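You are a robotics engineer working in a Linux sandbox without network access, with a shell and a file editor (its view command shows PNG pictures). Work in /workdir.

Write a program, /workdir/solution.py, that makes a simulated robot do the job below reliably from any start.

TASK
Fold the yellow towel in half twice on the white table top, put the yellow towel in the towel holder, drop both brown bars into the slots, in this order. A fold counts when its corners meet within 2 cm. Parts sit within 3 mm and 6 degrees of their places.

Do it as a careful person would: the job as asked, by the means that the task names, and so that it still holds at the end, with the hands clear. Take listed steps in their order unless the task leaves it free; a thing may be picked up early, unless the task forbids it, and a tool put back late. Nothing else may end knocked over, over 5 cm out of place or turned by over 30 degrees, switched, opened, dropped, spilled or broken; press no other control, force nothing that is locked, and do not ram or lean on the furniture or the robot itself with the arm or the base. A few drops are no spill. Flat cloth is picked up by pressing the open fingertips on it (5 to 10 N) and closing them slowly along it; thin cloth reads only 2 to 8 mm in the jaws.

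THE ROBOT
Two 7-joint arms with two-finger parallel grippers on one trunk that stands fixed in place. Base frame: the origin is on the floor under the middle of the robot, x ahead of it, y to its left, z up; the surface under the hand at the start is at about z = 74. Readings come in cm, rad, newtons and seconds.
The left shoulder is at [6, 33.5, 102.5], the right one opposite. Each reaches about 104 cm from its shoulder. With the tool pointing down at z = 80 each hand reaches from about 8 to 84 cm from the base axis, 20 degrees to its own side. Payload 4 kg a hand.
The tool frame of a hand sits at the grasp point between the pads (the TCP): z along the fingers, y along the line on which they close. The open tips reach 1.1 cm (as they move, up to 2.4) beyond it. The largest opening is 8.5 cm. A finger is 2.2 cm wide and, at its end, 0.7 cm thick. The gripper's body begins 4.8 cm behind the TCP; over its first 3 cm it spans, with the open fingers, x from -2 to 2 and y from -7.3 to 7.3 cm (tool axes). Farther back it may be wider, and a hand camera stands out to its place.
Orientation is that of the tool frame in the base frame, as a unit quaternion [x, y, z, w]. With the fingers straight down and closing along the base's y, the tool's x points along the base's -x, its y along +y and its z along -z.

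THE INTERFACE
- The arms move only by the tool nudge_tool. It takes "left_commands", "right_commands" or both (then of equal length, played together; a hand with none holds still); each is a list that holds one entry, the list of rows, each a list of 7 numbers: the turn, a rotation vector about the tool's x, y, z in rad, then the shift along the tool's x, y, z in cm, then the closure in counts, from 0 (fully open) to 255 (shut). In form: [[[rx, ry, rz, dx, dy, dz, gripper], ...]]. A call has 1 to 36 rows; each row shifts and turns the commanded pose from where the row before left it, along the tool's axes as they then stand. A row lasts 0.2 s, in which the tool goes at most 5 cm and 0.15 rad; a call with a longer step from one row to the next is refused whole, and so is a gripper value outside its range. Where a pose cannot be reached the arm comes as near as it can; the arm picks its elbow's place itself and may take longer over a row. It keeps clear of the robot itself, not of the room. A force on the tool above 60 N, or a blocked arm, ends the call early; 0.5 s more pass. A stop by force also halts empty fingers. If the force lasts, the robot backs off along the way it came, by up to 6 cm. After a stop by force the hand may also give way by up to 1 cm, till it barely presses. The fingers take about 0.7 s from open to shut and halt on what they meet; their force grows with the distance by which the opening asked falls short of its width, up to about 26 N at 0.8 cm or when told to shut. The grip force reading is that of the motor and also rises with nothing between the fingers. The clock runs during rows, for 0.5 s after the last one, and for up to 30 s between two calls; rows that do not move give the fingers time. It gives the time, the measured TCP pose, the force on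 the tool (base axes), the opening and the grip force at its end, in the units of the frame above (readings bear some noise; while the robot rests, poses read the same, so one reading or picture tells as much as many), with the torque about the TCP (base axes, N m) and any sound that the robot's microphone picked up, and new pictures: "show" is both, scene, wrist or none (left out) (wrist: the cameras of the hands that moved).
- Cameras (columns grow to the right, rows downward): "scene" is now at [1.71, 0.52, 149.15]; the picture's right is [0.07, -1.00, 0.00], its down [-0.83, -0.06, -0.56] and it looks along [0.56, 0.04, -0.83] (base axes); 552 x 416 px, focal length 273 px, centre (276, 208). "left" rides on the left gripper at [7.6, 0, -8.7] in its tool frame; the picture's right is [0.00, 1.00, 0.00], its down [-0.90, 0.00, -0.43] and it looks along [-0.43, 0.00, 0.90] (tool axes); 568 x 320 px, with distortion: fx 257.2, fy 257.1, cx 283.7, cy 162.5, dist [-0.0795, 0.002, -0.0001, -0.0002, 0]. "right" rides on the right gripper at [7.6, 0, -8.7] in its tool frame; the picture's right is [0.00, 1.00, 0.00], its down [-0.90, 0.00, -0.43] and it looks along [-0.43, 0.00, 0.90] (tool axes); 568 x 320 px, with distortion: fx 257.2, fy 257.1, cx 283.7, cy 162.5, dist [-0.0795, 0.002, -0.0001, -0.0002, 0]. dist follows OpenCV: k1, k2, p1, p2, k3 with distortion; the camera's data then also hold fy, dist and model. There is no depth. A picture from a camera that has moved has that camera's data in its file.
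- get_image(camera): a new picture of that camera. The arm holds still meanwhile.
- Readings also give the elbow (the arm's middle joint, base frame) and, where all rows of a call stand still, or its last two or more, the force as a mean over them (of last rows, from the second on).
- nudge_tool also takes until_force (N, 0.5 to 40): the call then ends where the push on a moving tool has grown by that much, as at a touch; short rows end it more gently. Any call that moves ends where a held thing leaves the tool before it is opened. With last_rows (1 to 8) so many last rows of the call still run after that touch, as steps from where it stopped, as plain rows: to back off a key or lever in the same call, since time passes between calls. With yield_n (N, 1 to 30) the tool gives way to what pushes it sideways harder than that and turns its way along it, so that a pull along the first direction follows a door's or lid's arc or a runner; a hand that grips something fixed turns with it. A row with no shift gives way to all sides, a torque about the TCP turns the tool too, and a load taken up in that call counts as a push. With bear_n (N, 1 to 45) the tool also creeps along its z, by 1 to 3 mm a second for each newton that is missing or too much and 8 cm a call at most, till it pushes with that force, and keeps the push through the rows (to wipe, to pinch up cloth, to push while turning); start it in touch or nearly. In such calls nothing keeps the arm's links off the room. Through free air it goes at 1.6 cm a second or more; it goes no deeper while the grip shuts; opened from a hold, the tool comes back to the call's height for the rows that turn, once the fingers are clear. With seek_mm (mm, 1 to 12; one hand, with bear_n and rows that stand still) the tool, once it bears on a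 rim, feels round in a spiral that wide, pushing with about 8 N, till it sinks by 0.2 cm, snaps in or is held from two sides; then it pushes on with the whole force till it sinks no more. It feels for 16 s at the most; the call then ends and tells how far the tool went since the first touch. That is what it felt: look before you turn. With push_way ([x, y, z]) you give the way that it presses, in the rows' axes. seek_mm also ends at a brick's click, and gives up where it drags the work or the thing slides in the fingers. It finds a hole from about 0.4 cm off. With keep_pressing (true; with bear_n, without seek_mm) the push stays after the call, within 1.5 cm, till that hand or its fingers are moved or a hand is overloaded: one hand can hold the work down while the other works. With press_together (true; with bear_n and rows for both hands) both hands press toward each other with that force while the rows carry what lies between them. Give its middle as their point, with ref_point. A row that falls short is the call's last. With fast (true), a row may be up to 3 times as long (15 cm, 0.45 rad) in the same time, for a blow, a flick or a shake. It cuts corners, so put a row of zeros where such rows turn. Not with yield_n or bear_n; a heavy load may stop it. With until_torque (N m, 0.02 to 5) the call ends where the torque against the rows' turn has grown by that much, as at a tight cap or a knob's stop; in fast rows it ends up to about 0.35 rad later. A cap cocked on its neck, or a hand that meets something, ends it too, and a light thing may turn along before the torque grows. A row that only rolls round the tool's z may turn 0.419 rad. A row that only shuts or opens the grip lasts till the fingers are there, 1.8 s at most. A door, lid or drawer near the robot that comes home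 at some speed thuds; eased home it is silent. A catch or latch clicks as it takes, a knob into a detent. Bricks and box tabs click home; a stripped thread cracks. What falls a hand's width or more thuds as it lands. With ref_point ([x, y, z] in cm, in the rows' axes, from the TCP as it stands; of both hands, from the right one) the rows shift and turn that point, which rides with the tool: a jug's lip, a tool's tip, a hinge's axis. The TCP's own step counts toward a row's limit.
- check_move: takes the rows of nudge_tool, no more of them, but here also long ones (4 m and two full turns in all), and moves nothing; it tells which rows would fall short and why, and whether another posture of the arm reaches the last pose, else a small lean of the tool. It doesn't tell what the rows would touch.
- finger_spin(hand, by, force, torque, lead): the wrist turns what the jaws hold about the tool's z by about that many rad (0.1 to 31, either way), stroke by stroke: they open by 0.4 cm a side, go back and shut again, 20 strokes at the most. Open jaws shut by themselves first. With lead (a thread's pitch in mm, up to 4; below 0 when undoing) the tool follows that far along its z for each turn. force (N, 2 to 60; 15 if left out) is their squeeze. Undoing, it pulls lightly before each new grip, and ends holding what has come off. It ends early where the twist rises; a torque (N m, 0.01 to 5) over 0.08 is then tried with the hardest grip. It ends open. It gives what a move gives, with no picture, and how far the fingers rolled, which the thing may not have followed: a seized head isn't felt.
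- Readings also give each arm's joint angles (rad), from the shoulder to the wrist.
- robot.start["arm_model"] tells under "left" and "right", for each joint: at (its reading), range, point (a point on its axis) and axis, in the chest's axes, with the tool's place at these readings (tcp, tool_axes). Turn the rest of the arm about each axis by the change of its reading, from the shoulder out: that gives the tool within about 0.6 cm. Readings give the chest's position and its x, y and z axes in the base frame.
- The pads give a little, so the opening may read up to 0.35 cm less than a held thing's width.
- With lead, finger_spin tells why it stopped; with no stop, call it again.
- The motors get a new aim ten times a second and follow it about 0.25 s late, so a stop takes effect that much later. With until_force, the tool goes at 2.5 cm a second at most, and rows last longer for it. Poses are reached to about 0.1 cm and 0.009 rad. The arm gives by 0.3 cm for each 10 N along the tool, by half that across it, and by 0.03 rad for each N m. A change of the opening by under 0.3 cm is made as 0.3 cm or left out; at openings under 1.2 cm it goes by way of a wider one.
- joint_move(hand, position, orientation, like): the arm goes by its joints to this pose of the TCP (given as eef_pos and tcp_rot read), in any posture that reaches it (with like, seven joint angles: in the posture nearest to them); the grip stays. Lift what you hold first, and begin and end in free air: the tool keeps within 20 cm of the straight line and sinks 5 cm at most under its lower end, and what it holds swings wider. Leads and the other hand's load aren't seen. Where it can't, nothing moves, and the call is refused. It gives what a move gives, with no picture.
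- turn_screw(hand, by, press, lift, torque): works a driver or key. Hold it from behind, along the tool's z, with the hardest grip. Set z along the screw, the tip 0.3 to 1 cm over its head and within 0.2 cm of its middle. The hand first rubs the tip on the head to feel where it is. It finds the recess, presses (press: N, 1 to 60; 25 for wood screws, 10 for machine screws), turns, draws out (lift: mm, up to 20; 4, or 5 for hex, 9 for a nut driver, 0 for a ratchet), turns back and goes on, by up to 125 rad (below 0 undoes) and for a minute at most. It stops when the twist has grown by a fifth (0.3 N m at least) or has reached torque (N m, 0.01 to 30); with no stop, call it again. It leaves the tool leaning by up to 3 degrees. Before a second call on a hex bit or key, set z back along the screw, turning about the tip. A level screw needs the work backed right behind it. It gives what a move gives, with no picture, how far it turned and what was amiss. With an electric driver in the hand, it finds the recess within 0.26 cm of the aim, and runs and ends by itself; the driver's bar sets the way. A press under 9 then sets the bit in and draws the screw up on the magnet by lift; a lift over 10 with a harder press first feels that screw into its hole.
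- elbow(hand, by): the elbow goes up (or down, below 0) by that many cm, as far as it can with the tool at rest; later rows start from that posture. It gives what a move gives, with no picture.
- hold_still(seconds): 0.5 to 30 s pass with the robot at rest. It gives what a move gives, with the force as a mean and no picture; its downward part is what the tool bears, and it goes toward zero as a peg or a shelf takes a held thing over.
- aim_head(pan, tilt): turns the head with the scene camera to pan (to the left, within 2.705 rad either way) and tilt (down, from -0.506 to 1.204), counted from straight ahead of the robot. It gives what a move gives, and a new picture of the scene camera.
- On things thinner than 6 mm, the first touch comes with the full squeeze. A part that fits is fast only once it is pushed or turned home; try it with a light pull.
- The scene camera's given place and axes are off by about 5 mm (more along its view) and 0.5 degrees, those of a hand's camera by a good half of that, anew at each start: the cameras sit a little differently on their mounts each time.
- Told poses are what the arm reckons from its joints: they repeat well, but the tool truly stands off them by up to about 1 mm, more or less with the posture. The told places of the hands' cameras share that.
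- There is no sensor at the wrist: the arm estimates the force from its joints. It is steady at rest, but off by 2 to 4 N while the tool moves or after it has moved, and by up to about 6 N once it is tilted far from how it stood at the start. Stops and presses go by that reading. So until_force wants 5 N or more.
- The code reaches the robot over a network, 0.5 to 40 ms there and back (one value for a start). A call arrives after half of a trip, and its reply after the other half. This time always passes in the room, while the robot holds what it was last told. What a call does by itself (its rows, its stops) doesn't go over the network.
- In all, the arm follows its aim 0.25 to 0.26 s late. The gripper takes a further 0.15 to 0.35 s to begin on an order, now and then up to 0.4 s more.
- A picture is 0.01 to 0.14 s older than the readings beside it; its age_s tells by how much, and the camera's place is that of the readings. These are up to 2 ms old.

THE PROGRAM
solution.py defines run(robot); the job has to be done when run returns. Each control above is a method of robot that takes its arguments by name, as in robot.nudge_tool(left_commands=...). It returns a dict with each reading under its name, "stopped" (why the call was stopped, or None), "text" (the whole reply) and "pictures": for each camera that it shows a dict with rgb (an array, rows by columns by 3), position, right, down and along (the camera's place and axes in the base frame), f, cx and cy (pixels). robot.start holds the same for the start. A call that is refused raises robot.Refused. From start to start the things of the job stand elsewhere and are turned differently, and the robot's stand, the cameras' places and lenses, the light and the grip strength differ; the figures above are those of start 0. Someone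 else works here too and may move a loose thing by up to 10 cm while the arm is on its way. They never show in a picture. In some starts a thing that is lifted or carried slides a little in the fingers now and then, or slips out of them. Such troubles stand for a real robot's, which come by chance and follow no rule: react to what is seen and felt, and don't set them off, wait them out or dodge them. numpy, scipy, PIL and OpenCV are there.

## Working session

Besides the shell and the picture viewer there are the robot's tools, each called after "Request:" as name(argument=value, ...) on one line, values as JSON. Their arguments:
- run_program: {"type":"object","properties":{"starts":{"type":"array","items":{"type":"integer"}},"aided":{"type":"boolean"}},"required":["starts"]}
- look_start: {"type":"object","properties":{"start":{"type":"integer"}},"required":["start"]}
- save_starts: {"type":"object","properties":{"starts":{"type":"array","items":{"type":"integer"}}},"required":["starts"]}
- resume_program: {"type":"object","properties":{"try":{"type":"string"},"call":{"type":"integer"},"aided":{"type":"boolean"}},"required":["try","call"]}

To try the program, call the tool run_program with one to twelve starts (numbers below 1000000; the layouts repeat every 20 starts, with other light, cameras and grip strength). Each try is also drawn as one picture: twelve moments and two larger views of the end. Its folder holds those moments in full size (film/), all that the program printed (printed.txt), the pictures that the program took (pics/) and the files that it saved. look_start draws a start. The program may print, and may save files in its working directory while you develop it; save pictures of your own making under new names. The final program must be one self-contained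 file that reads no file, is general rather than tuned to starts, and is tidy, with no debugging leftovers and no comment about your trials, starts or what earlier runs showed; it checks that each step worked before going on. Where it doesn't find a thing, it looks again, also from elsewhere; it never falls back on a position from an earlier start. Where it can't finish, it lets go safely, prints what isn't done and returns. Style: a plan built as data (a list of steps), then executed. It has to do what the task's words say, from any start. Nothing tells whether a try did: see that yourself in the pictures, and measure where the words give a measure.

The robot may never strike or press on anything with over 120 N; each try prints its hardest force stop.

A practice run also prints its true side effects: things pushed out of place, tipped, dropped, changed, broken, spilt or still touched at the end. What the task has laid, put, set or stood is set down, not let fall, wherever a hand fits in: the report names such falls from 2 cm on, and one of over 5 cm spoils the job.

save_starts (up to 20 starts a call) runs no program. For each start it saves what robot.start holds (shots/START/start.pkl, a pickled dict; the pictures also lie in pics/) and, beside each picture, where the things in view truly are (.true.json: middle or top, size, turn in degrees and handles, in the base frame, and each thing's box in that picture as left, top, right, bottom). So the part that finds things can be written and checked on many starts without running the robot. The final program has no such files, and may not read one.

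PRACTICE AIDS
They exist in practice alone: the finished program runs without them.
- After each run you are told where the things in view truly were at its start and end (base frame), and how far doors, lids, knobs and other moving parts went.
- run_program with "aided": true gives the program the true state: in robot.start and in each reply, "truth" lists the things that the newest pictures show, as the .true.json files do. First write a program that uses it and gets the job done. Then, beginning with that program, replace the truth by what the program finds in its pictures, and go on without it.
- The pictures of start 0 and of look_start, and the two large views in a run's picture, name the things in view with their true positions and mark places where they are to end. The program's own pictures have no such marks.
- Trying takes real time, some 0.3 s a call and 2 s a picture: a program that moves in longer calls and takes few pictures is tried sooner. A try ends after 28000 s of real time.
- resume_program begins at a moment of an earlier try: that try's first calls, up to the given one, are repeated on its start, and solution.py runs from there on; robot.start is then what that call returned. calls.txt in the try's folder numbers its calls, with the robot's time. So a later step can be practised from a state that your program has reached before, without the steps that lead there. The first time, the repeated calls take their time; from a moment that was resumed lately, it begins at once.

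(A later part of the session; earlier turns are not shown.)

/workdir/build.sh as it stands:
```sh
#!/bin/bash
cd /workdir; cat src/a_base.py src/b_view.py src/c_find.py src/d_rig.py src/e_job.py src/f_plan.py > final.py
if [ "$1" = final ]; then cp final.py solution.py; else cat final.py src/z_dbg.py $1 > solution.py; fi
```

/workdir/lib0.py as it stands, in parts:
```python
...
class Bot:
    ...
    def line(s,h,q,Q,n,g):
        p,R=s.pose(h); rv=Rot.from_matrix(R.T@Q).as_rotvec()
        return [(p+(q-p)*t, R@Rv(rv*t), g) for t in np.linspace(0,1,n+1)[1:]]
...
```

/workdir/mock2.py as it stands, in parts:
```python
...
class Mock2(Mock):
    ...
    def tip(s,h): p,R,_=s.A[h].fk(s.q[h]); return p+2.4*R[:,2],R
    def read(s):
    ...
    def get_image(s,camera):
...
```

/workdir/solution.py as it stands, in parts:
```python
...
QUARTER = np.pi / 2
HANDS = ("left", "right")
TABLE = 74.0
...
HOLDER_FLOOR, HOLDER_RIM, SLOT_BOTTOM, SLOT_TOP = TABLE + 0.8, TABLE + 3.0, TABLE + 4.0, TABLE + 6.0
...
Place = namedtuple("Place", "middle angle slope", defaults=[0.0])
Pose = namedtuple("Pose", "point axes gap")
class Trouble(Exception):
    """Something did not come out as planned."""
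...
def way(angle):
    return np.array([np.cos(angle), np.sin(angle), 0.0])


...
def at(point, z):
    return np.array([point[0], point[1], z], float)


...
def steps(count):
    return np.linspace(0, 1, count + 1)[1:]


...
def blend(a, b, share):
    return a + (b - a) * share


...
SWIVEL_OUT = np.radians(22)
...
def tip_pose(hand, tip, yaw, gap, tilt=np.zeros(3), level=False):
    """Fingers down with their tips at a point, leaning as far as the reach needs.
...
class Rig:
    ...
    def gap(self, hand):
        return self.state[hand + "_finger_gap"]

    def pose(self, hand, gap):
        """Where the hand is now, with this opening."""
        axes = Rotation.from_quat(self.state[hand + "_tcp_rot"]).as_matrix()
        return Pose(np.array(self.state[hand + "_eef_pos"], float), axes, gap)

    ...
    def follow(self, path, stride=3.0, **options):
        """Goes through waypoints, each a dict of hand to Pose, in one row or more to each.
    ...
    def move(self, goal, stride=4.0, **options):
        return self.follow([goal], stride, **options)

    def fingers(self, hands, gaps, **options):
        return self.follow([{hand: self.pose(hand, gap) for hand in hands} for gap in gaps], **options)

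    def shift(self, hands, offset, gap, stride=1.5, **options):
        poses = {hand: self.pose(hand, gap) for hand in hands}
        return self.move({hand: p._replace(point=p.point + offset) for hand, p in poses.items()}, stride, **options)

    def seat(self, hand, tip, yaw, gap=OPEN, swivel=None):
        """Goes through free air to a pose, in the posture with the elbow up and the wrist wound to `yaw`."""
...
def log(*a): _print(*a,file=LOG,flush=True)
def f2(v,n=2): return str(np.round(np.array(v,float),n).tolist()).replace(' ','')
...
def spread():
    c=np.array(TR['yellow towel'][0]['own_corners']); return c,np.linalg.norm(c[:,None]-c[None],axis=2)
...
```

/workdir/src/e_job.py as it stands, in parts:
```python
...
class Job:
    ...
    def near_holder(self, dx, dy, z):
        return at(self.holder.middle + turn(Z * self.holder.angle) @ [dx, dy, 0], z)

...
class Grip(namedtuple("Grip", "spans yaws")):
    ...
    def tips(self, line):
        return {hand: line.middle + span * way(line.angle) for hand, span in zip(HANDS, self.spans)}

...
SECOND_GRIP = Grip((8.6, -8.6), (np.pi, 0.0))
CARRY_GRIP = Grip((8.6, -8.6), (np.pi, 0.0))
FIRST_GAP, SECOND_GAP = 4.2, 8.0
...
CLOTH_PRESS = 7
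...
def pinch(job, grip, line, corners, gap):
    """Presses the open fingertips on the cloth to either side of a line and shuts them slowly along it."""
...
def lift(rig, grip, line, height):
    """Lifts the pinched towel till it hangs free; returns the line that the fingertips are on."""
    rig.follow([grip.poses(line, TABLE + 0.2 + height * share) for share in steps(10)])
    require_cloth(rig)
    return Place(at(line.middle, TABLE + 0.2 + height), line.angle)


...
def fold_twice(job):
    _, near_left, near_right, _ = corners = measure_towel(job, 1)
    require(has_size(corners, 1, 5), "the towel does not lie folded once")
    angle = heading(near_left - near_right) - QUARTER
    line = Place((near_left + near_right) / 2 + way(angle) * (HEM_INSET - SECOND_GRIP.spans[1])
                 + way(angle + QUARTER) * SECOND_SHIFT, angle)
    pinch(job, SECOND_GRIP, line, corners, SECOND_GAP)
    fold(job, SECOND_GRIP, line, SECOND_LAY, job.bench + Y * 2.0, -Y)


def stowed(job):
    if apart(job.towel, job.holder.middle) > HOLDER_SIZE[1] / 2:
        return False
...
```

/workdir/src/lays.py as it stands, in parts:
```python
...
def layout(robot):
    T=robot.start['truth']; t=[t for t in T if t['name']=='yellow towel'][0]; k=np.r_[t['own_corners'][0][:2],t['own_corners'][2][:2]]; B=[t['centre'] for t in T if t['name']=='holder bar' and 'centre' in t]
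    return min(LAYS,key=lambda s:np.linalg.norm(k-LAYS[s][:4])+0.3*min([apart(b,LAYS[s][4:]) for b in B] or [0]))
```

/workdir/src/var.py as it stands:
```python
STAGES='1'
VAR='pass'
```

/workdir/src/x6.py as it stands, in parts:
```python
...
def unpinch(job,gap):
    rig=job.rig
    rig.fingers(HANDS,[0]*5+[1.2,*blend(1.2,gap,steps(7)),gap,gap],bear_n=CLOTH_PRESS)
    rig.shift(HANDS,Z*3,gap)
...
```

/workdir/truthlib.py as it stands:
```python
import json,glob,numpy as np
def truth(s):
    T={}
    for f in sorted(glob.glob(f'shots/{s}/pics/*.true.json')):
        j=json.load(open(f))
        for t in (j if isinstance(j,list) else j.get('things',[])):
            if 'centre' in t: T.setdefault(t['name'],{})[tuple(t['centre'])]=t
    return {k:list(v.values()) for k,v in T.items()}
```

```bash
cd /workdir && ls runs/029_start* | head -20; python3 t17.py 029 | grep -v "F1" | cut -c1-170 | head -60; cat src/x6.py src/x5.py | head -70
```

```text
runs/029_start20:
calls.txt
film
film.png
hist.pkl
log.txt
pics
printed.txt
solution.py

runs/029_start21:
calls.txt
film
film.png
hist.pkl
log.txt
pics
printed.txt
solution.py

029_start20 VAR 0 3.9
    F2 lat R  0.26/ 0.06 L  0.26 in 2.5/1.9 g0.40/0.44 take [1.5 1.8 1.7 1.4] y [-0.2 -0.3 -0.8] x [0.4 0.6 0.2] M 1.1
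    T  in [1.9 1.7 1.3 1.5] len [10.5 9.7 10.2 10.3] g0.84/1.12 take [0.2 0.1 0.1 0.0] y [0.0 -0.2 -0.7] x [0.2 0.3 0.0] M 1.0
029_start21 VAR 1 5.8
    F2 lat R -0.00/-0.15 L -0.00 in 2.4/2.0 g0.37/0.39 take [1.5 1.9 1.8 1.3] y [-0.1 -0.4 -1.3] x [0.2 0.4 0.0] M 1.4
    T  in [2.1 2.0 1.7 1.9] len [8.7 7.4 8.3 8.6] g0.60/0.71 take [0.4 0.1 0.2 0.5] y [-0.1 -0.5 -0.8] x [0.1 -0.7 -0.7] M 1.2
029_start22 VAR 2 7.6
    F2 lat R  0.11/-0.04 L  0.11 in 2.1/1.7 g0.38/0.45 take [1.7 1.8 1.6 1.5] y [-0.3 -0.3 -1.1] x [0.1 0.5 0.0] M 1.2
    T  in [1.6 1.6 1.1 1.5] len [7.0 5.9 6.7 6.7] g1.09/0.80 take [0.1 -0.0 0.1 -0.0] y [-0.2 -0.3 -0.5] x [0.2 0.3 0.1] M 0.8
029_start23 VAR 3 3.9
    F2 lat R -0.02/-0.12 L -0.02 in 2.3/1.8 g0.32/0.44 take [1.6 1.7 1.7 1.5] y [-0.3 -0.4 -1.1] x [0.4 0.6 0.1] M 1.3
    T  in [2.0 1.8 1.4 1.6] len [10.7 9.6 10.3 10.4] g0.59/1.00 take [0.1 -0.8 -0.8 -0.8] y [1.2 0.8 0.7] x [2.4 0.4 0.2] M 2.7
029_start24 VAR 4 5.8
    F2 lat R -0.25/ 0.14 L -0.25 in 2.2/1.4 g0.27/0.24 take [1.7 1.7 0.6 0.4] y [1.3 -3.8 -0.1] x [21.4 9.9 0.4] M 21.4
029_start25 VAR 5 7.6
    F2 lat R  0.03/ 0.24 L  0.03 in 2.2/1.7 g0.39/0.39 take [1.5 2.0 2.0 1.3] y [0.1 -0.1 -2.4] x [0.3 0.7 -0.2] M 2.6
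    T  in [1.7 1.9 1.0 1.4] len [6.9 4.5 6.8 7.0] g0.69/0.87 take [0.0 -0.2 -0.2 -0.3] y [1.0 0.9 -1.0] x [0.6 0.8 0.2] M 2.1
029_start26 VAR 6 3.9
    F2 lat R  0.04/-0.11 L  0.04 in 2.4/1.9 g0.43/0.41 take [1.6 1.7 1.6 1.5] y [-0.2 -0.3 -1.2] x [0.4 0.5 0.0] M 1.3
    T  in [1.8 1.7 1.3 1.4] len [10.8 9.6 10.5 10.6] g0.57/0.76 take [0.1 0.1 0.2 0.1] y [-0.3 0.2 -0.2] x [0.5 -0.1 -0.1] M 0.8
029_start27 VAR 7 5.8
    F2 lat R  0.11/ 0.00 L  0.11 in 2.1/1.4 g0.33/0.41 take [1.6 1.7 1.7 1.5] y [-0.1 -0.2 -0.8] x [1.0 0.6 0.2] M 1.1
    T  in [1.1 0.9 0.5 0.1] len [9.0 8.2 8.8 8.9] g0.37/0.44 take [-0.5 -0.4 -0.3 -0.5] y [-0.2 -0.4 0.7] x [0.3 -1.4 0.1] M 1.9
029_start28 VAR 8 7.6
    F2 lat R  0.00/ 0.05 L  0.00 in 2.2/1.6 g0.29/0.44 take [1.5 1.7 1.7 1.3] y [-0.1 -0.3 -0.6] x [0.6 0.3 0.1] M 0.8
    T  in [2.0 1.9 1.7 1.4] len [7.1 6.5 6.8 7.0] g1.08/0.88 take [0.2 0.4 0.3 0.3] y [-0.1 -0.4 -0.5] x [0.5 -0.2 -0.4] M 1.0
029_start29 VAR 9 3.9
    F2 lat R -0.15/ 0.20 L -0.15 in 2.2/1.4 g0.28/0.33 take [1.6 2.0 2.1 1.3] y [0.1 -2.9 -4.6] x [0.2 0.7 -0.1] M 4.7
    T  in [1.9 1.9 1.1 1.7] len [10.6 6.0 7.7 10.7] g0.53/0.53 take [0.9 -0.2 -0.2 -0.2] y [1.2 -1.8 -3.5] x [0.8 1.3 0.6] M 4.7
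029_start30 VAR 10 5.8
    F2 lat R -0.01/-0.26 L -0.01 in 2.2/1.8 g0.28/0.24 take [1.7 1.8 1.5 1.2] y [0.5 -26.3 -26.5] x [0.5 0.1 -0.2] M 27.0
029_start31 VAR 11 7.6
    F2 lat R  0.03/-0.07 L  0.03 in 2.0/1.6 g0.44/0.39 take [1.7 1.7 1.7 1.5] y [-0.1 -0.3 -0.9] x [0.2 0.4 0.0] M 1.1
    T  in [1.5 1.5 1.1 1.3] len [6.8 5.9 6.5 6.7] g0.85/0.64 take [0.2 -0.2 -0.2 -0.0] y [-0.1 -0.3 -0.3] x [0.1 0.0 -0.3] M 0.8
def corners_now(job):
    job.rig.robot.get_image(camera='right'); return np.array(TR['yellow towel'][0]['own_corners'])
def gap_poses(rig,grip,line,gap0):
    off={h:rig.pose(h,None).point-p.point for h,p in grip.poses(line,TABLE,gap0,level=True).items()}
    def f(gap,order,dz=0.): return {h:Pose(p.point+off[h]+Z*dz,p.axes,order) for h,p in grip.poses(line,TABLE,max(gap,0.4),level=True).items()}
    return f
def vpinch(job,grip,line,V):
    rig=job.rig; gap=V['gap']
    rig.move(grip.poses(line, TABLE + 1, gap, level=True), 2.0)
    rig.fingers(HANDS, [gap] * 8, bear_n=V['press'])
    if not V['ease']:
        rig.fingers(HANDS, [*blend(gap, 1.2, steps(5)), 0], bear_n=V['press'])
        eased_off = {hand: (pose := rig.pose(hand, 0))._replace(point=pose.point + Z * 0.1) for hand in HANDS}
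        rig.follow([eased_off] * 5)
    else:
        rig.fingers(HANDS, [*blend(gap, V['at'], steps(5)), V['at']], bear_n=V['press'])
        up={hand: (pose := rig.pose(hand, V['at']))._replace(point=pose.point + Z * V['ease']) for hand in HANDS}
        rig.follow([up]*2+[{h:p._replace(gap=g) for h,p in up.items()} for g in (1.2,1.2,0,0,0,0,0,0)])
def unpinch(job,gap):
    rig=job.rig
    rig.fingers(HANDS,[0]*5+[1.2,*blend(1.2,gap,steps(7)),gap,gap],bear_n=CLOTH_PRESS)
    rig.shift(HANDS,Z*3,gap)
def trial(job,V):
    V=dict(dict(gap=4.3,lat=0.,inset=2.15,press=7,ease=0,at=1.6,span=8.6),**V); rig=job.rig
    c=corners_now(job); nl,nr=c[0],c[1]; grip=SECOND_GRIP._replace(spans=(V['span'],-V['span']))
    angle=heading(nl-nr)-QUARTER; u,n=way(angle),way(angle+QUARTER)
    line=Place(at((nl+nr)/2,TABLE)+u*(V['inset']+V['span'])+n*V['lat'],angle)
    rig.move(grip.poses(line,TABLE+4,V['gap'],level=True))
    vpinch(job,grip,line,V); g=(rig.gap('left'),rig.gap('right'),rig.state['left_grasp_force'],rig.state['right_grasp_force'])
    e=corners_now(job); p=grip.tips(line)['right']; take=abs((c-p)@n)-abs((e-p)@n)
    unpinch(job,V['gap']); f=corners_now(job)
    return 'lat %.2f/%.2f in %.1f g %.2f/%.2f f %2.0f/%2.0f take %s back %s top %.1f'%(V['lat'],(p-(c[2]+c[3])/2)@n,(p-(c[2]+c[3])/2)@u,*g,f2(take,1),f2(abs((f-p)@n)-abs((c-p)@n),1),TR['yellow towel'][0]['top_z'])
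def run(robot):
    job,name=resumed(robot); TAG[0]='x'
    try:
        measure_towel(job,1)
        for V in VARS:
            log(SPY.n,','.join('%s=%s'%kv for kv in V.items() if kv[0]!='lat'),trial(job,V))
    except (Trouble,robot.Refused) as e: log('trouble',e); job.let_go()
    pickle.dump(HIST,open('hist.pkl','wb')); away(robot)
_run2=run
def run(robot):
    global SPINE_INSET,SPINE_REACH,HOLDER_LAY
    k=layout(robot); SPINE_INSET,cells=[(3.9,2),(5.8,3),(7.6,4)][k%3]; SPINE_REACH=min(8.5,SPINE_INSET+1.0)
    HOLDER_LAY=HOLDER_LAY._replace(hang=15-1.875*cells,release=max(3.8,SPINE_INSET),drag=1.0+0.8*(cells-2)); log('VAR',k,SPINE_INSET)
    _run2(robot)
```

```bash
cd /workdir && grep -n "def pinch_spine" -A32 runs/029_start22/solution.py; grep -n "def finish_pinch" -A10 runs/029_start22/solution.py; grep -n "def lay_path" -A45 runs/029_start22/solution.py; grep -n "^HOLDER_LAY\|^SPINE\|^CLOTH\|^CARRY\|^SECOND" runs/029_start22/solution.py; grep -n "def stow_towel" -A22 runs/029_start22/solution.py
```

```text
701:def pinch_spine(job, grip, line, corners, reach):
702-    """Pinches the folded edge: one fingertip rests on the cloth at `line`, the other sweeps the edge up to it."""
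703-    rig = job.rig
704-    inward = way(line.angle + QUARTER)
705-    upright = grip.poses(line, TABLE, level=True)
706-
707-    def poses(z, gap):
708-        result = {}
709-        for hand, tip in grip.tips(line).items():
710-            axes = turn(np.cross(inward, Z) * np.arcsin(0.25 / (gap + 0.7))) @ upright[hand].axes
711-            jaws = axes[:, 1] * np.sign(axes[:, 1] @ inward)
712-            result[hand] = Pose(at(tip, z) - jaws * gap / 2 - axes[:, 2] * tip_depth(gap), axes, gap)
713-        return result
714-
715-    hover(job, poses(TABLE + 10, reach), corners)
716-    rig.move(poses(TABLE + 1.3, reach), 2.0)
717-    rig.fingers(HANDS, [reach] * 8, bear_n=CLOTH_PRESS)
718-    offsets = {hand: rig.pose(hand, None).point - pose.point for hand, pose in poses(TABLE, reach).items()}
719-    gaps = list(np.linspace(reach, 1.3, 12))
720-    # The fingers lag a row behind their orders, so each row's pose is that for the opening before.
721-    rig.follow([{hand: Pose(p.point + offsets[hand], p.axes, order) for hand, p in poses(TABLE, gap).items()}
722-                for gap, order in zip(gaps + [1.0] * 3, gaps[1:] + [grip.hold] * 4)], bear_n=CLOTH_PRESS)
723-    finish_pinch(rig, grip)
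724-
725-
726-def lift(rig, grip, line, height):
727-    """Lifts the pinched towel till it hangs free; returns the line that the fingertips are on."""
728-    rig.follow([grip.poses(line, TABLE + 0.2 + height * share) for share in steps(10)])
729-    require_cloth(rig)
730-    return Place(at(line.middle, TABLE + 0.2 + height), line.angle)
731-
732-
733-def lay_path(lay, goal, toward):
684:def finish_pinch(rig, grip):
685-    """Eases the press, so that the table's friction does not keep the fingers from shutting."""
686-    eased_off = {hand: (pose := rig.pose(hand, grip.hold))._replace(point=pose.point + Z * 0.1) for hand in HANDS}
687-    rig.follow([eased_off] * 5)
688-    require_cloth(rig)
689-
690-
691-def pinch(job, grip, line, corners, gap):
692-    """Presses the open fingertips on the cloth to either side of a line and shuts them along it."""
693-    rig = job.rig
694-    hover(job, grip.poses(line, TABLE + 10, gap, level=True), corners)
733:def lay_path(lay, goal, toward):
734-    """Fingertip places that land the hanging towel's hem, unroll the rest from there and pull it straight."""
735-    high, low = 3.2, 0.9
736-    runs = np.cumsum([0, lay.lead, 1.05 * (lay.hang - 0.8 - high), lay.drag, high - low])
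737-    heights = [lay.hang + 2.2, lay.hang - 0.8, high, high, low]
738-    start = goal + toward * (lay.hang - lay.length / 2 - runs[-1])
739-    return [(start + toward * run + Z * np.interp(run, runs, heights), run / runs[-1])
740-            for run in np.unique(np.r_[np.linspace(0, runs[-1], int(runs[-1] / 0.9)), runs].round(2))]
741-
742-
743-def swing(rig, grip, line, goal, tilts_from, tilts_to, toward):
744-    """Carries the hanging towel, at its height, to another line."""
745-    z = line.middle[2]
746-    rig.follow([grip.poses(Place(blend(line.middle, goal.middle, s), blend(line.angle, goal.angle, s)), z,
747-                           tilts=blend(np.array(tilts_from), np.array(tilts_to), s), toward=toward) for s in eased(18)])
748-    require_cloth(rig)
749-    return Place(at(goal.middle, z), goal.angle)
750-
751-
752-def lay_down(rig, grip, line, lay, goal, toward):
753-    """Carries the hanging towel on and lays it flat, with its middle at the goal and its fold foremost."""
754-    path = lay_path(lay, goal, toward)
755-    line = swing(rig, grip, line, Place(path[0][0], heading(toward) + QUARTER), lay.tilts_first, lay.tilts_first, toward)
756-    first, last = np.array(lay.tilts_first), np.array(lay.tilts_last)
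757-    lead_in = [(blend(line.middle, path[0][0], share), 0) for share in steps(4)]
758-    rig.follow([grip.poses(Place(point, line.angle), point[2], tilts=blend(first, last, share ** 2), toward=toward)
759-                for point, share in lead_in + path])
760-    rig.fingers(HANDS, [1.9, lay.release])
761-    rig.shift(HANDS, Z * 10, lay.release)
762-
763-
764-def fold(job, grip, line, lay, goal, toward):
765-    """Lifts the towel by its pinched middle, so that the halves hang together, and lays them down."""
766-    job.towel = goal
767-    lay_down(job.rig, grip, lift(job.rig, grip, line, lay.hang + 4.7), lay, goal, toward)
768-
769-
770-def fold_once(job):
771-    far_left, near_left, near_right, far_right = corners = measure_towel(job, 0)
772-    require(has_size(corners, 0, 9), "the towel does not lie spread out")
773-    angle = heading(far_left - near_left + far_right - near_right)
774-    line = Place(job.towel + way(angle + QUARTER) * FIRST_SHIFT, angle)
775-    pinch(job, FIRST_GRIP, line, corners, FIRST_GAP)
776-    fold(job, FIRST_GRIP, line, FIRST_LAY, job.bench, X)
777-
778-
632:SECOND_GRIP = Grip((8.6, -8.6), (np.pi, 0.0), 0.0)
633:CARRY_GRIP = Grip((8.6, -8.6), (np.pi, 0.0), 0.0)
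635:SECOND_LAY = Lay(TOWEL_WIDTH / 2, 13.1, 4.5, 4.5, (0, 0), (10, 25))
636:HOLDER_LAY = Lay(TOWEL_WIDTH / 2, 11.25, 3.5, 1.0, (15, 38), (0, 20))
638:CLOTH_PRESS = 7
640:SECOND_GAP, SECOND_SHIFT, HEM_INSET = 4.3, 0.0, 2.15
641:SPINE_INSET, SPINE_REACH = 4.3, 5.2
800:def stow_towel(job):
801-    rig, grip, lay = job.rig, CARRY_GRIP, HOLDER_LAY
802-    _, _, near_right, far_right = corners = measure_towel(job, 2)
803-    require(has_size(corners, 2, 5) and apart(job.towel, job.holder.middle) > 19, "the towel does not lie folded on the table")
804-    angle = heading(far_right - near_right)
805-    line = Place(near_right + way(angle) * (HEM_INSET - grip.spans[1]) + way(angle + QUARTER) * SPINE_INSET, angle)
806-    pinch_spine(job, grip, line, corners, SPINE_REACH)
807-    line = lift(rig, grip, Place(line.middle - way(angle + QUARTER) * 0.5, angle), 18.8)
808-    halfway = Place(blend(line.middle, job.holder.middle, 0.6), job.holder.angle)
809-    line = swing(rig, grip, line, halfway, (0, 0), lay.tilts_first, -Y)
810-    rig.raise_elbow("left")
811-    for _ in range(3):
812-        line = swing(rig, grip, line, job.holder, lay.tilts_first, lay.tilts_first, -Y)
813-        was, job.holder = job.holder, measure_holder(rig.look("left"), job.holder) or job.holder
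814-        if apart(was.middle, job.holder.middle) < 2:
815-            break
816-    job.towel = job.holder.middle
817-    lay_down(rig, grip, line, lay, job.near_holder(0, 0.3, HOLDER_FLOOR), way(job.holder.angle - QUARTER))
818-
819-
820-# ---------------------------------------------------------------- the bars
821-
822-BAR_OPENING = 4.2
```

```bash
cd /workdir && cut -c1-600 src/lays.py; cat last.sh; cat runs/061_start32/log.txt | cut -c1-200; cat runs/061_start32/calls.txt | head -5
```

```text
LAYS={0: [74.6, 19.3, 45.4, -22.1, 58.5, -27.9], 1: [56.6, 17.5, 30.0, -25.7, 51.8, -33.0], 2: [54.6, 19.3, 25.4, -22.1, 54.0, -26.9], 3: [71.4, 27.3, 50.2, -18.8, 55.6, -23.9], 4: [59.7, 14.3, 30.3, -27.1, 41.3, -28.9], 5: [64.7, 24.3, 35.3, -17.1, 42.3, -20.3], 6: [64.6, 19.3, 35.4, -22.1, 43.8, -25.8], 7: [68.9, 9.9, 38.4, -30.7, 57.7, -40.4], 8: [59.6, 14.3, 30.4, -27.1, 45.9, -32.8], 9: [57.6, 16.0, 28.4, -25.6, 38.5, -34.3], 10: [62.6, 11.5, 36.0, -31.7, 46.4, -37.8], 11: [69.6, 19.3, 40.4, -22.1, 62.4, -27.2], 12: [69.7, 24.3, 40.3, -17.1, 62.2, -23.7], 13: [71.3, 14.7, 39.0, -24.5, 43.
def layout(robot):
    T=robot.start['truth']; t=[t for t in T if t['name']=='yellow towel'][0]; k=np.r_[t['own_corners'][0][:2],t['own_corners'][2][:2]]; B=[t['centre'] for t in T if t['name']=='holder bar' and 'centre' in t]
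    return min(LAYS,key=lambda s:np.linalg.norm(k-LAYS[s][:4])+0.3*min([apart(b,LAYS[s][4:]) for b in B] or [0]))
#!/bin/bash
# last.sh N : logs of the last N run folders
for d in $(ls -d /workdir/runs/* | tail -$1); do echo == ${d##*/}; grep -v "holder \[" $d/log.txt | cut -c1-${2:-150}; done
VAR pass
#0 t=0 find the holder
 #6 holder [-0.12,-0.2] -0.08 -90.0 [54.0,40.5]
  mount [-0.28,-0.08,-0.22] [0.11,0.1,0.46]
 #18 holder [-0.01,0.15] 0.04 -90.0 [54.0,40.5]
#18 t=26 fold the towel in half
 #24 towel sides [28.4,41.6,30.1,41.5] mid-err [-0.1,0.1] own [[0.1,-41.7,0.0],[-29.2,-41.4,0.0],[-29.2,0.0,0.0]] F1 41.7 41.4 M 51.0 top 75.0
   #32 gaps 0.23 0.32 31.8 3.7
   #34 hang [[-0.3,-1.4,0.0],[-29.7,-1.0,0.4],[-29.9,-0.8,0.3]] gaps 0.23 0.28 31.7 3.3
 #44 towel sides [20.1,29.7,20.7,29.4] mid-err [-0.1,0.1] own [[0.4,0.0,-0.1],[0.5,-29.5,-0.1],[0.1,-30.0,0.1]] F1 0.4 0.7 M 30.0 top 75.3
#44 t=89 fold the towel in half again
 #48 towel sides [20.1,29.7,20.7,29.3] mid-err [-0.1,0.1] own [[0.4,0.0,-0.1],[0.5,-29.5,-0.1],[0.1,-30.0,0.1]] F1 0.4 0.7 M 30.0 top 75.3
   #56 gaps 0.32 0.48 31.5 31.8
   #58 hang [[0.2,-0.3,-0.3],[0.5,-1.3,-0.1],[-0.2,-2.1,0.2]] gaps 0.32 0.48 31.5 31.8
 #68 towel sides [20.4,15.2,20.9,14.8] mid-err [-0.2,0.0] own [[0.2,0.2,-0.2],[0.2,-0.5,-0.4],[-0.2,-1.3,-0.5]] F1 0.3 0.9 M 1.6 top 76.0
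#68 t=133 put the towel in the holder
 #72 towel sides [20.4,15.2,20.9,14.9] mid-err [-0.2,0.0] own [[0.2,0.2,-0.2],[0.2,-0.5,-0.4],[-0.2,-1.3,-0.5]] F1 0.3 0.9 M 1.6 top 76.0
   #80 gaps 0.69 0.6 16.9 16.1
   #82 hang [[0.5,-0.3,-1.7],[0.5,-0.5,-1.7],[0.4,-0.8,-1.8]] gaps 0.6 0.6 14.6 15.9
   #84 left hand out of reach, approached as far as the arm can: row 1
 #95 holder [0.01,0.18] 0.19 -90.0 [54.0,40.5]
 #95 stowed True M 1.8 mid [0.0,0.1] top 77.6
#95 t=188 take the hands away
  PRINT Done.
1 4.1 s joint_move
2 5.1 s hold_still
3 5.1 s get_image
4 10.3 s joint_move
5 11.3 s hold_still
```

```bash
cd /workdir && python3 - <<'E'
import re
s=open('src/e_job.py').read()
s=s.replace('''def pinch_spine(job''','''def unpinch(rig, grip, line, gap):
    """Sets the pinched cloth back on the table and spreads it flat with the opening fingertips."""
    rig.move(grip.poses(line, TABLE + 0.6, level=True), 0.7)
    rig.fingers(HANDS, [0] * 5, bear_n=CLOTH_PRESS)
    rig.fingers(HANDS, [*np.arange(1.3, gap, 0.35), gap, gap, gap], bear_n=CLOTH_PRESS)
    rig.shift(HANDS, Z * 8, gap)


def pinch_spine(job''')
s=s.replace('''    pinch(job, SECOND_GRIP, line, corners, SECOND_GAP)
''','''    pinch(job, SECOND_GRIP, line, corners, SECOND_GAP)
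    lift(job.rig, SECOND_GRIP, line, 2.0)
    if job.rig.gap("right") < 3.6 * PLY:
        unpinch(job.rig, SECOND_GRIP, line, SECOND_GAP)
        raise Trouble("the lower layer is not in the fingers")
''')
s=s.replace('''    rig.follow([grip.poses(line, TABLE + 0.2 + height * share) for share in steps(10)])
''','''    first = min(rig.tip(hand)[2] for hand in HANDS)
    rig.follow([grip.poses(line, blend(first, TABLE + 0.2 + height, share)) for share in steps(int(3 + height / 2.5))])
''')
s=s.replace("CLOTH_PRESS = 7\n","CLOTH_PRESS = 7\nPLY = 0.118     # of the towel, as the jaws read it\n")
open('src/e_job.py','w').write(s)
E
cat > src/x16.py <<'E'
PLAN=[s._replace(tries=3 if i==2 else 1) if i else s for i,s in enumerate(PLAN[:4])]+PLAN[-1:]
def stroke(job,y0,press=7):
    rig,grip=job.rig,CARRY_GRIP; line=Place(job.near_holder(0,y0,TABLE),job.holder.angle); inward=way(line.angle+QUARTER)
    rig.seat('left',at(grip.tips(line)['left'],TABLE+21),np.pi,swivel=SWIVEL_OUT); rig.seat('right',at(job.bench-[9,0,0],TABLE+21),0.0)
    def poses(z,gap):
        return {h:tip_pose(h,at(t,z)+inward*gap/2,line.angle+yaw,gap,level=True) for (h,t),yaw in zip(grip.tips(line).items(),grip.yaws)}
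    rig.move(poses(TABLE+12,1.4)); rig.move(poses(HOLDER_FLOOR+1.6,1.4),1.0); rig.fingers(HANDS,[1.4]*8,bear_n=press)
    off={h:rig.pose(h,None).point-p.point for h,p in poses(TABLE,1.4).items()}; gaps=list(np.linspace(1.4,8.4,21))
    rig.follow([{h:Pose(p.point+off[h],p.axes,o) for h,p in poses(TABLE,g).items()} for g,o in zip([1.4]+gaps+[8.4],gaps+[8.4]*2)],bear_n=press)
    rig.shift(HANDS,Z*12,8.4)
STROKE=False
_stow=stow_towel
def stow2(job):
    _stow(job)
    if STROKE:
        job.rig.robot.get_image(camera='right'); c,d=spread(); T=TR['yellow towel'][0]; o=np.array(T['corners']); log('  before',f2(c[[3,2,1]]-c[0],1),'M %.1f'%d.max(),T['top_z'],'spine %.1f'%(o[:,1].min()-job.holder.middle[1]))
        stroke(job,STROKE)
        job.rig.robot.get_image(camera='right'); c,d=spread(); log('  after ',f2(c[[3,2,1]]-c[0],1),'M %.1f'%d.max(),TR['yellow towel'][0]['top_z'])
PLAN=[s._replace(action=stow2) if s.action is stow_towel else s for s in PLAN]
_run16=run
def run(robot):
    k=layout(robot); v='; '.join(V[(k//d)%len(V)] for d,V in VARS); log('VAR',v); exec(v,globals()); _run16(robot)
E
cat > b4.sh <<'E'
#!/bin/bash
# b4.sh "[(div,[variants]),...]"
cd /workdir; echo "VARS=$1" > src/var.py; ./build.sh "src/var.py src/lays.py $X src/x16.py"; python3 -c "import ast;ast.parse(open('solution.py').read())"; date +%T
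E
chmod +x b4.sh; cat mock2.py | head -50
```

```text
"""kinematic mock with a flat-colour renderer"""
import pickle,sys,copy,numpy as np,cv2
from scipy.spatial.transform import Rotation as Rot
from mock import Mock
from truthlib import truth
from camlib import project
Z=np.array([0,0,1.])
def D(a): return np.array([np.cos(a),np.sin(a),0])
def box(c,a,sx,sy,z0,z1):
    u,v=D(a)*sx/2,D(a+np.pi/2)*sy/2; c=np.array([c[0],c[1],0]); q=[c+u+v,c-u+v,c-u-v,c+u-v]
    return [[p+Z*z1 for p in q]]+[[q[i]+Z*z0,q[i-1]+Z*z0,q[i-1]+Z*z1,q[i]+Z*z1] for i in range(4)]
class Mock2(Mock):
    def __init__(s,n):
        T=truth(n); s.H=[np.array(T['towel holder'][0]['centre']),0.]; s.tw=np.array(T['yellow towel'][0]['own_corners']); s.folds=0
        s.bars=[[np.array(b['centre']),np.radians(b['yaw'])] for b in T['holder bar']]; s.held={}; s.cloth=False; s.hooks=[]; s.calls=0
        super().__init__(n); s.cams=pickle.load(open(f'/workdir/shots/{n}/start.pkl','rb'))['pictures']; s.low=99
    def tip(s,h): p,R,_=s.A[h].fk(s.q[h]); return p+2.4*R[:,2],R
    def read(s):
        s.calls+=1
        for f in s.hooks: f(s)
        r=super().read(); r['pictures']={}
        for h in s.A:
            t,R=s.tip(h)
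            if h in s.held:
                k,o,da=s.held[h]; s.bars[k]=[t+R@o,np.arctan2(R[1,0],R[0,0])+da]
                if s.g[h]>2: del s.held[h]
            elif s.g[h]<1:
                for k,(c,a) in enumerate(s.bars):
                    l=R.T@(c-t)
                    if abs(l[0])<11 and abs(l[1])<1.2 and abs(l[2])<1.3: l[1]=0; s.held[h]=(k,l,0)
            if h in s.held: r[h+'_finger_gap']=1.7
        tl,tr=s.tip('left')[0],s.tip('right')[0]
        if max(s.g.values())<1 and not s.held and tl[2]<77: s.cloth=True
        if s.cloth and min(s.g.values())>1.5:
            s.cloth=False; s.folds+=1; u=(tl-tr)*[1,1,0]; u/=np.linalg.norm(u); d=np.cross(u,Z); m=(tl+tr)/2
            hang,L,W=[(19.1,21,29.5),(13.1,15,21),(11.25,15,21)][min(s.folds,3)-1]; c=m-d*(hang-L/2); c[2]=74.2+0.8*(s.folds>2)
            s.tw=np.array([c+a*u*W/2+b*d*L/2 for a,b in((1,1),(1,-1),(-1,-1),(-1,1))])
        for h in s.A:
            if h not in s.held and not s.cloth and s.g[h]<1: r[h+'_finger_gap']=0.0
        r['truth']=[dict(name='yellow towel',centre=s.tw.mean(0).tolist(),corners=s.tw.tolist(),own_corners=s.tw.tolist(),top_z=0),dict(name='towel holder',centre=s.H[0].tolist(),yaw=np.degrees(s.H[1]))]+[dict(name='holder bar',centre=c.tolist(),yaw=round(np.degrees(a),1),tilt=0) for c,a in s.bars]
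        return r
    def get_image(s,camera):
        r=s.read(); c={k:(np.array(v,float) if k in('position','right','down','along') else v) for k,v in s.cams[camera].items()}
        if camera!='scene':
            p,R,_=s.A[camera].fk(s.q[camera]); c.update(position=p+R@[7.6,0,-8.7],right=R@[0,1,0],down=R@[-.9028,0,-.43],along=R@[-.43,0,.9028])
        im=np.full(c['rgb'].shape,170,np.uint8); H,a=s.H; F=[(f,(150,127,94)) for f in box(H,a,30.6,23.6,74,74.8)]
        if not s.cloth: F.append((list(s.tw),(188,154,55)))
        G=[]
        for k in(1,-1):
            G+=box(H+D(a)*14.9*k,a,.8,23.6,74,77)+box(H+D(a+np.pi/2)*11.4*k,a,30.6,.8,74,77)
```

```bash
cd /workdir && sed -i 's/\[(19.1,21,29.5),(13.1,15,21),(11.25,15,21)\]/[(19.1,21,29.5),(11.25,15,21),(5.8,15,21)]/' mock2.py && sed -i "s/            if h not in s.held and not s.cloth and s.g\[h\]<1: r\[h+'_finger_gap'\]=0.0/            if h not in s.held and s.g[h]<1: r[h+'_finger_gap']=0.5*s.cloth/" mock2.py && sed -i 's/        stroke(job,STROKE)/        stroke(job,o[:,1].min()-job.holder.middle[1]+STROKE)/' src/x16.py && ./b4.sh "[(1,['SPINE_INSET=7.6','SPINE_INSET=8.1']),(2,['SECOND_GAP=8.0','SECOND_GAP=8.45']),(4,['FIRST_GRIP=Grip((13.1,-13.7),(np.pi,-np.pi))','FIRST_GAP=4.7','FIRST_GRIP=Grip((13.1,-12.4),(np.pi,-np.pi))']),(1,['STROKE=1.1'])]" && python3 mock2.py 3 2>&1 | tail -5; tail -12 log.txt | cut -c1-150
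```

```text
23:29:54
Not done: put the towel in the holder
3 [54.  40.5] t 183 calls 114 [[1.6, -64.4, -2.0], [-2.2, -72.5, -2.0]] fold_twice[c9 ey-2 r6:0.5 t50] stow2[c12 ey2 r4:0.3 t48]
   #58 hang [[-0.0,-29.5,0.0],[-21.0,-29.5,0.0],[-21.0,0.0,0.0]] gaps 0.5 0.5 0 0
   #60 hang [[-0.0,-29.5,0.0],[-21.0,-29.5,0.0],[-21.0,0.0,0.0]] gaps 0.5 0.5 0 0
 #70 towel sides [20.7,14.7,20.6,14.7] mid-err [0.2,0.1] own [[-20.8,-3.0,0.0],[-23.0,11.8,0.0],[-2.2,14.8,0.0]] F1 21.0 21.0 M 25.8 top 0
#70 t=101 put the towel in the holder
 #74 towel sides [20.6,14.8,20.6,14.8] mid-err [0.2,0.0] own [[-20.8,-3.0,0.0],[-23.0,11.8,0.0],[-2.2,14.8,0.0]] F1 21.0 21.0 M 25.8 top 0
   #82 gaps 0.5 0.5 0 0
   #84 hang [[-20.8,-3.0,0.0],[-23.0,11.8,0.0],[-2.2,14.8,0.0]] gaps 0.5 0.5 0 0
  before [[-20.9,-2.3,0.0],[-22.5,12.6,0.0],[-1.7,14.9,0.0]] M 25.8 0 spine -13.0
  after  [[-20.9,-2.3,0.0],[-22.5,12.6,0.0],[-1.7,14.9,0.0]] M 25.8 0
 #106 holder [0.02,-0.02] 0.02 0.0 [54.0,40.5]
 #106 stowed False M 25.8 mid [0.2,-4.3] top 0
  PRINT Not done: put the towel in the holder
```

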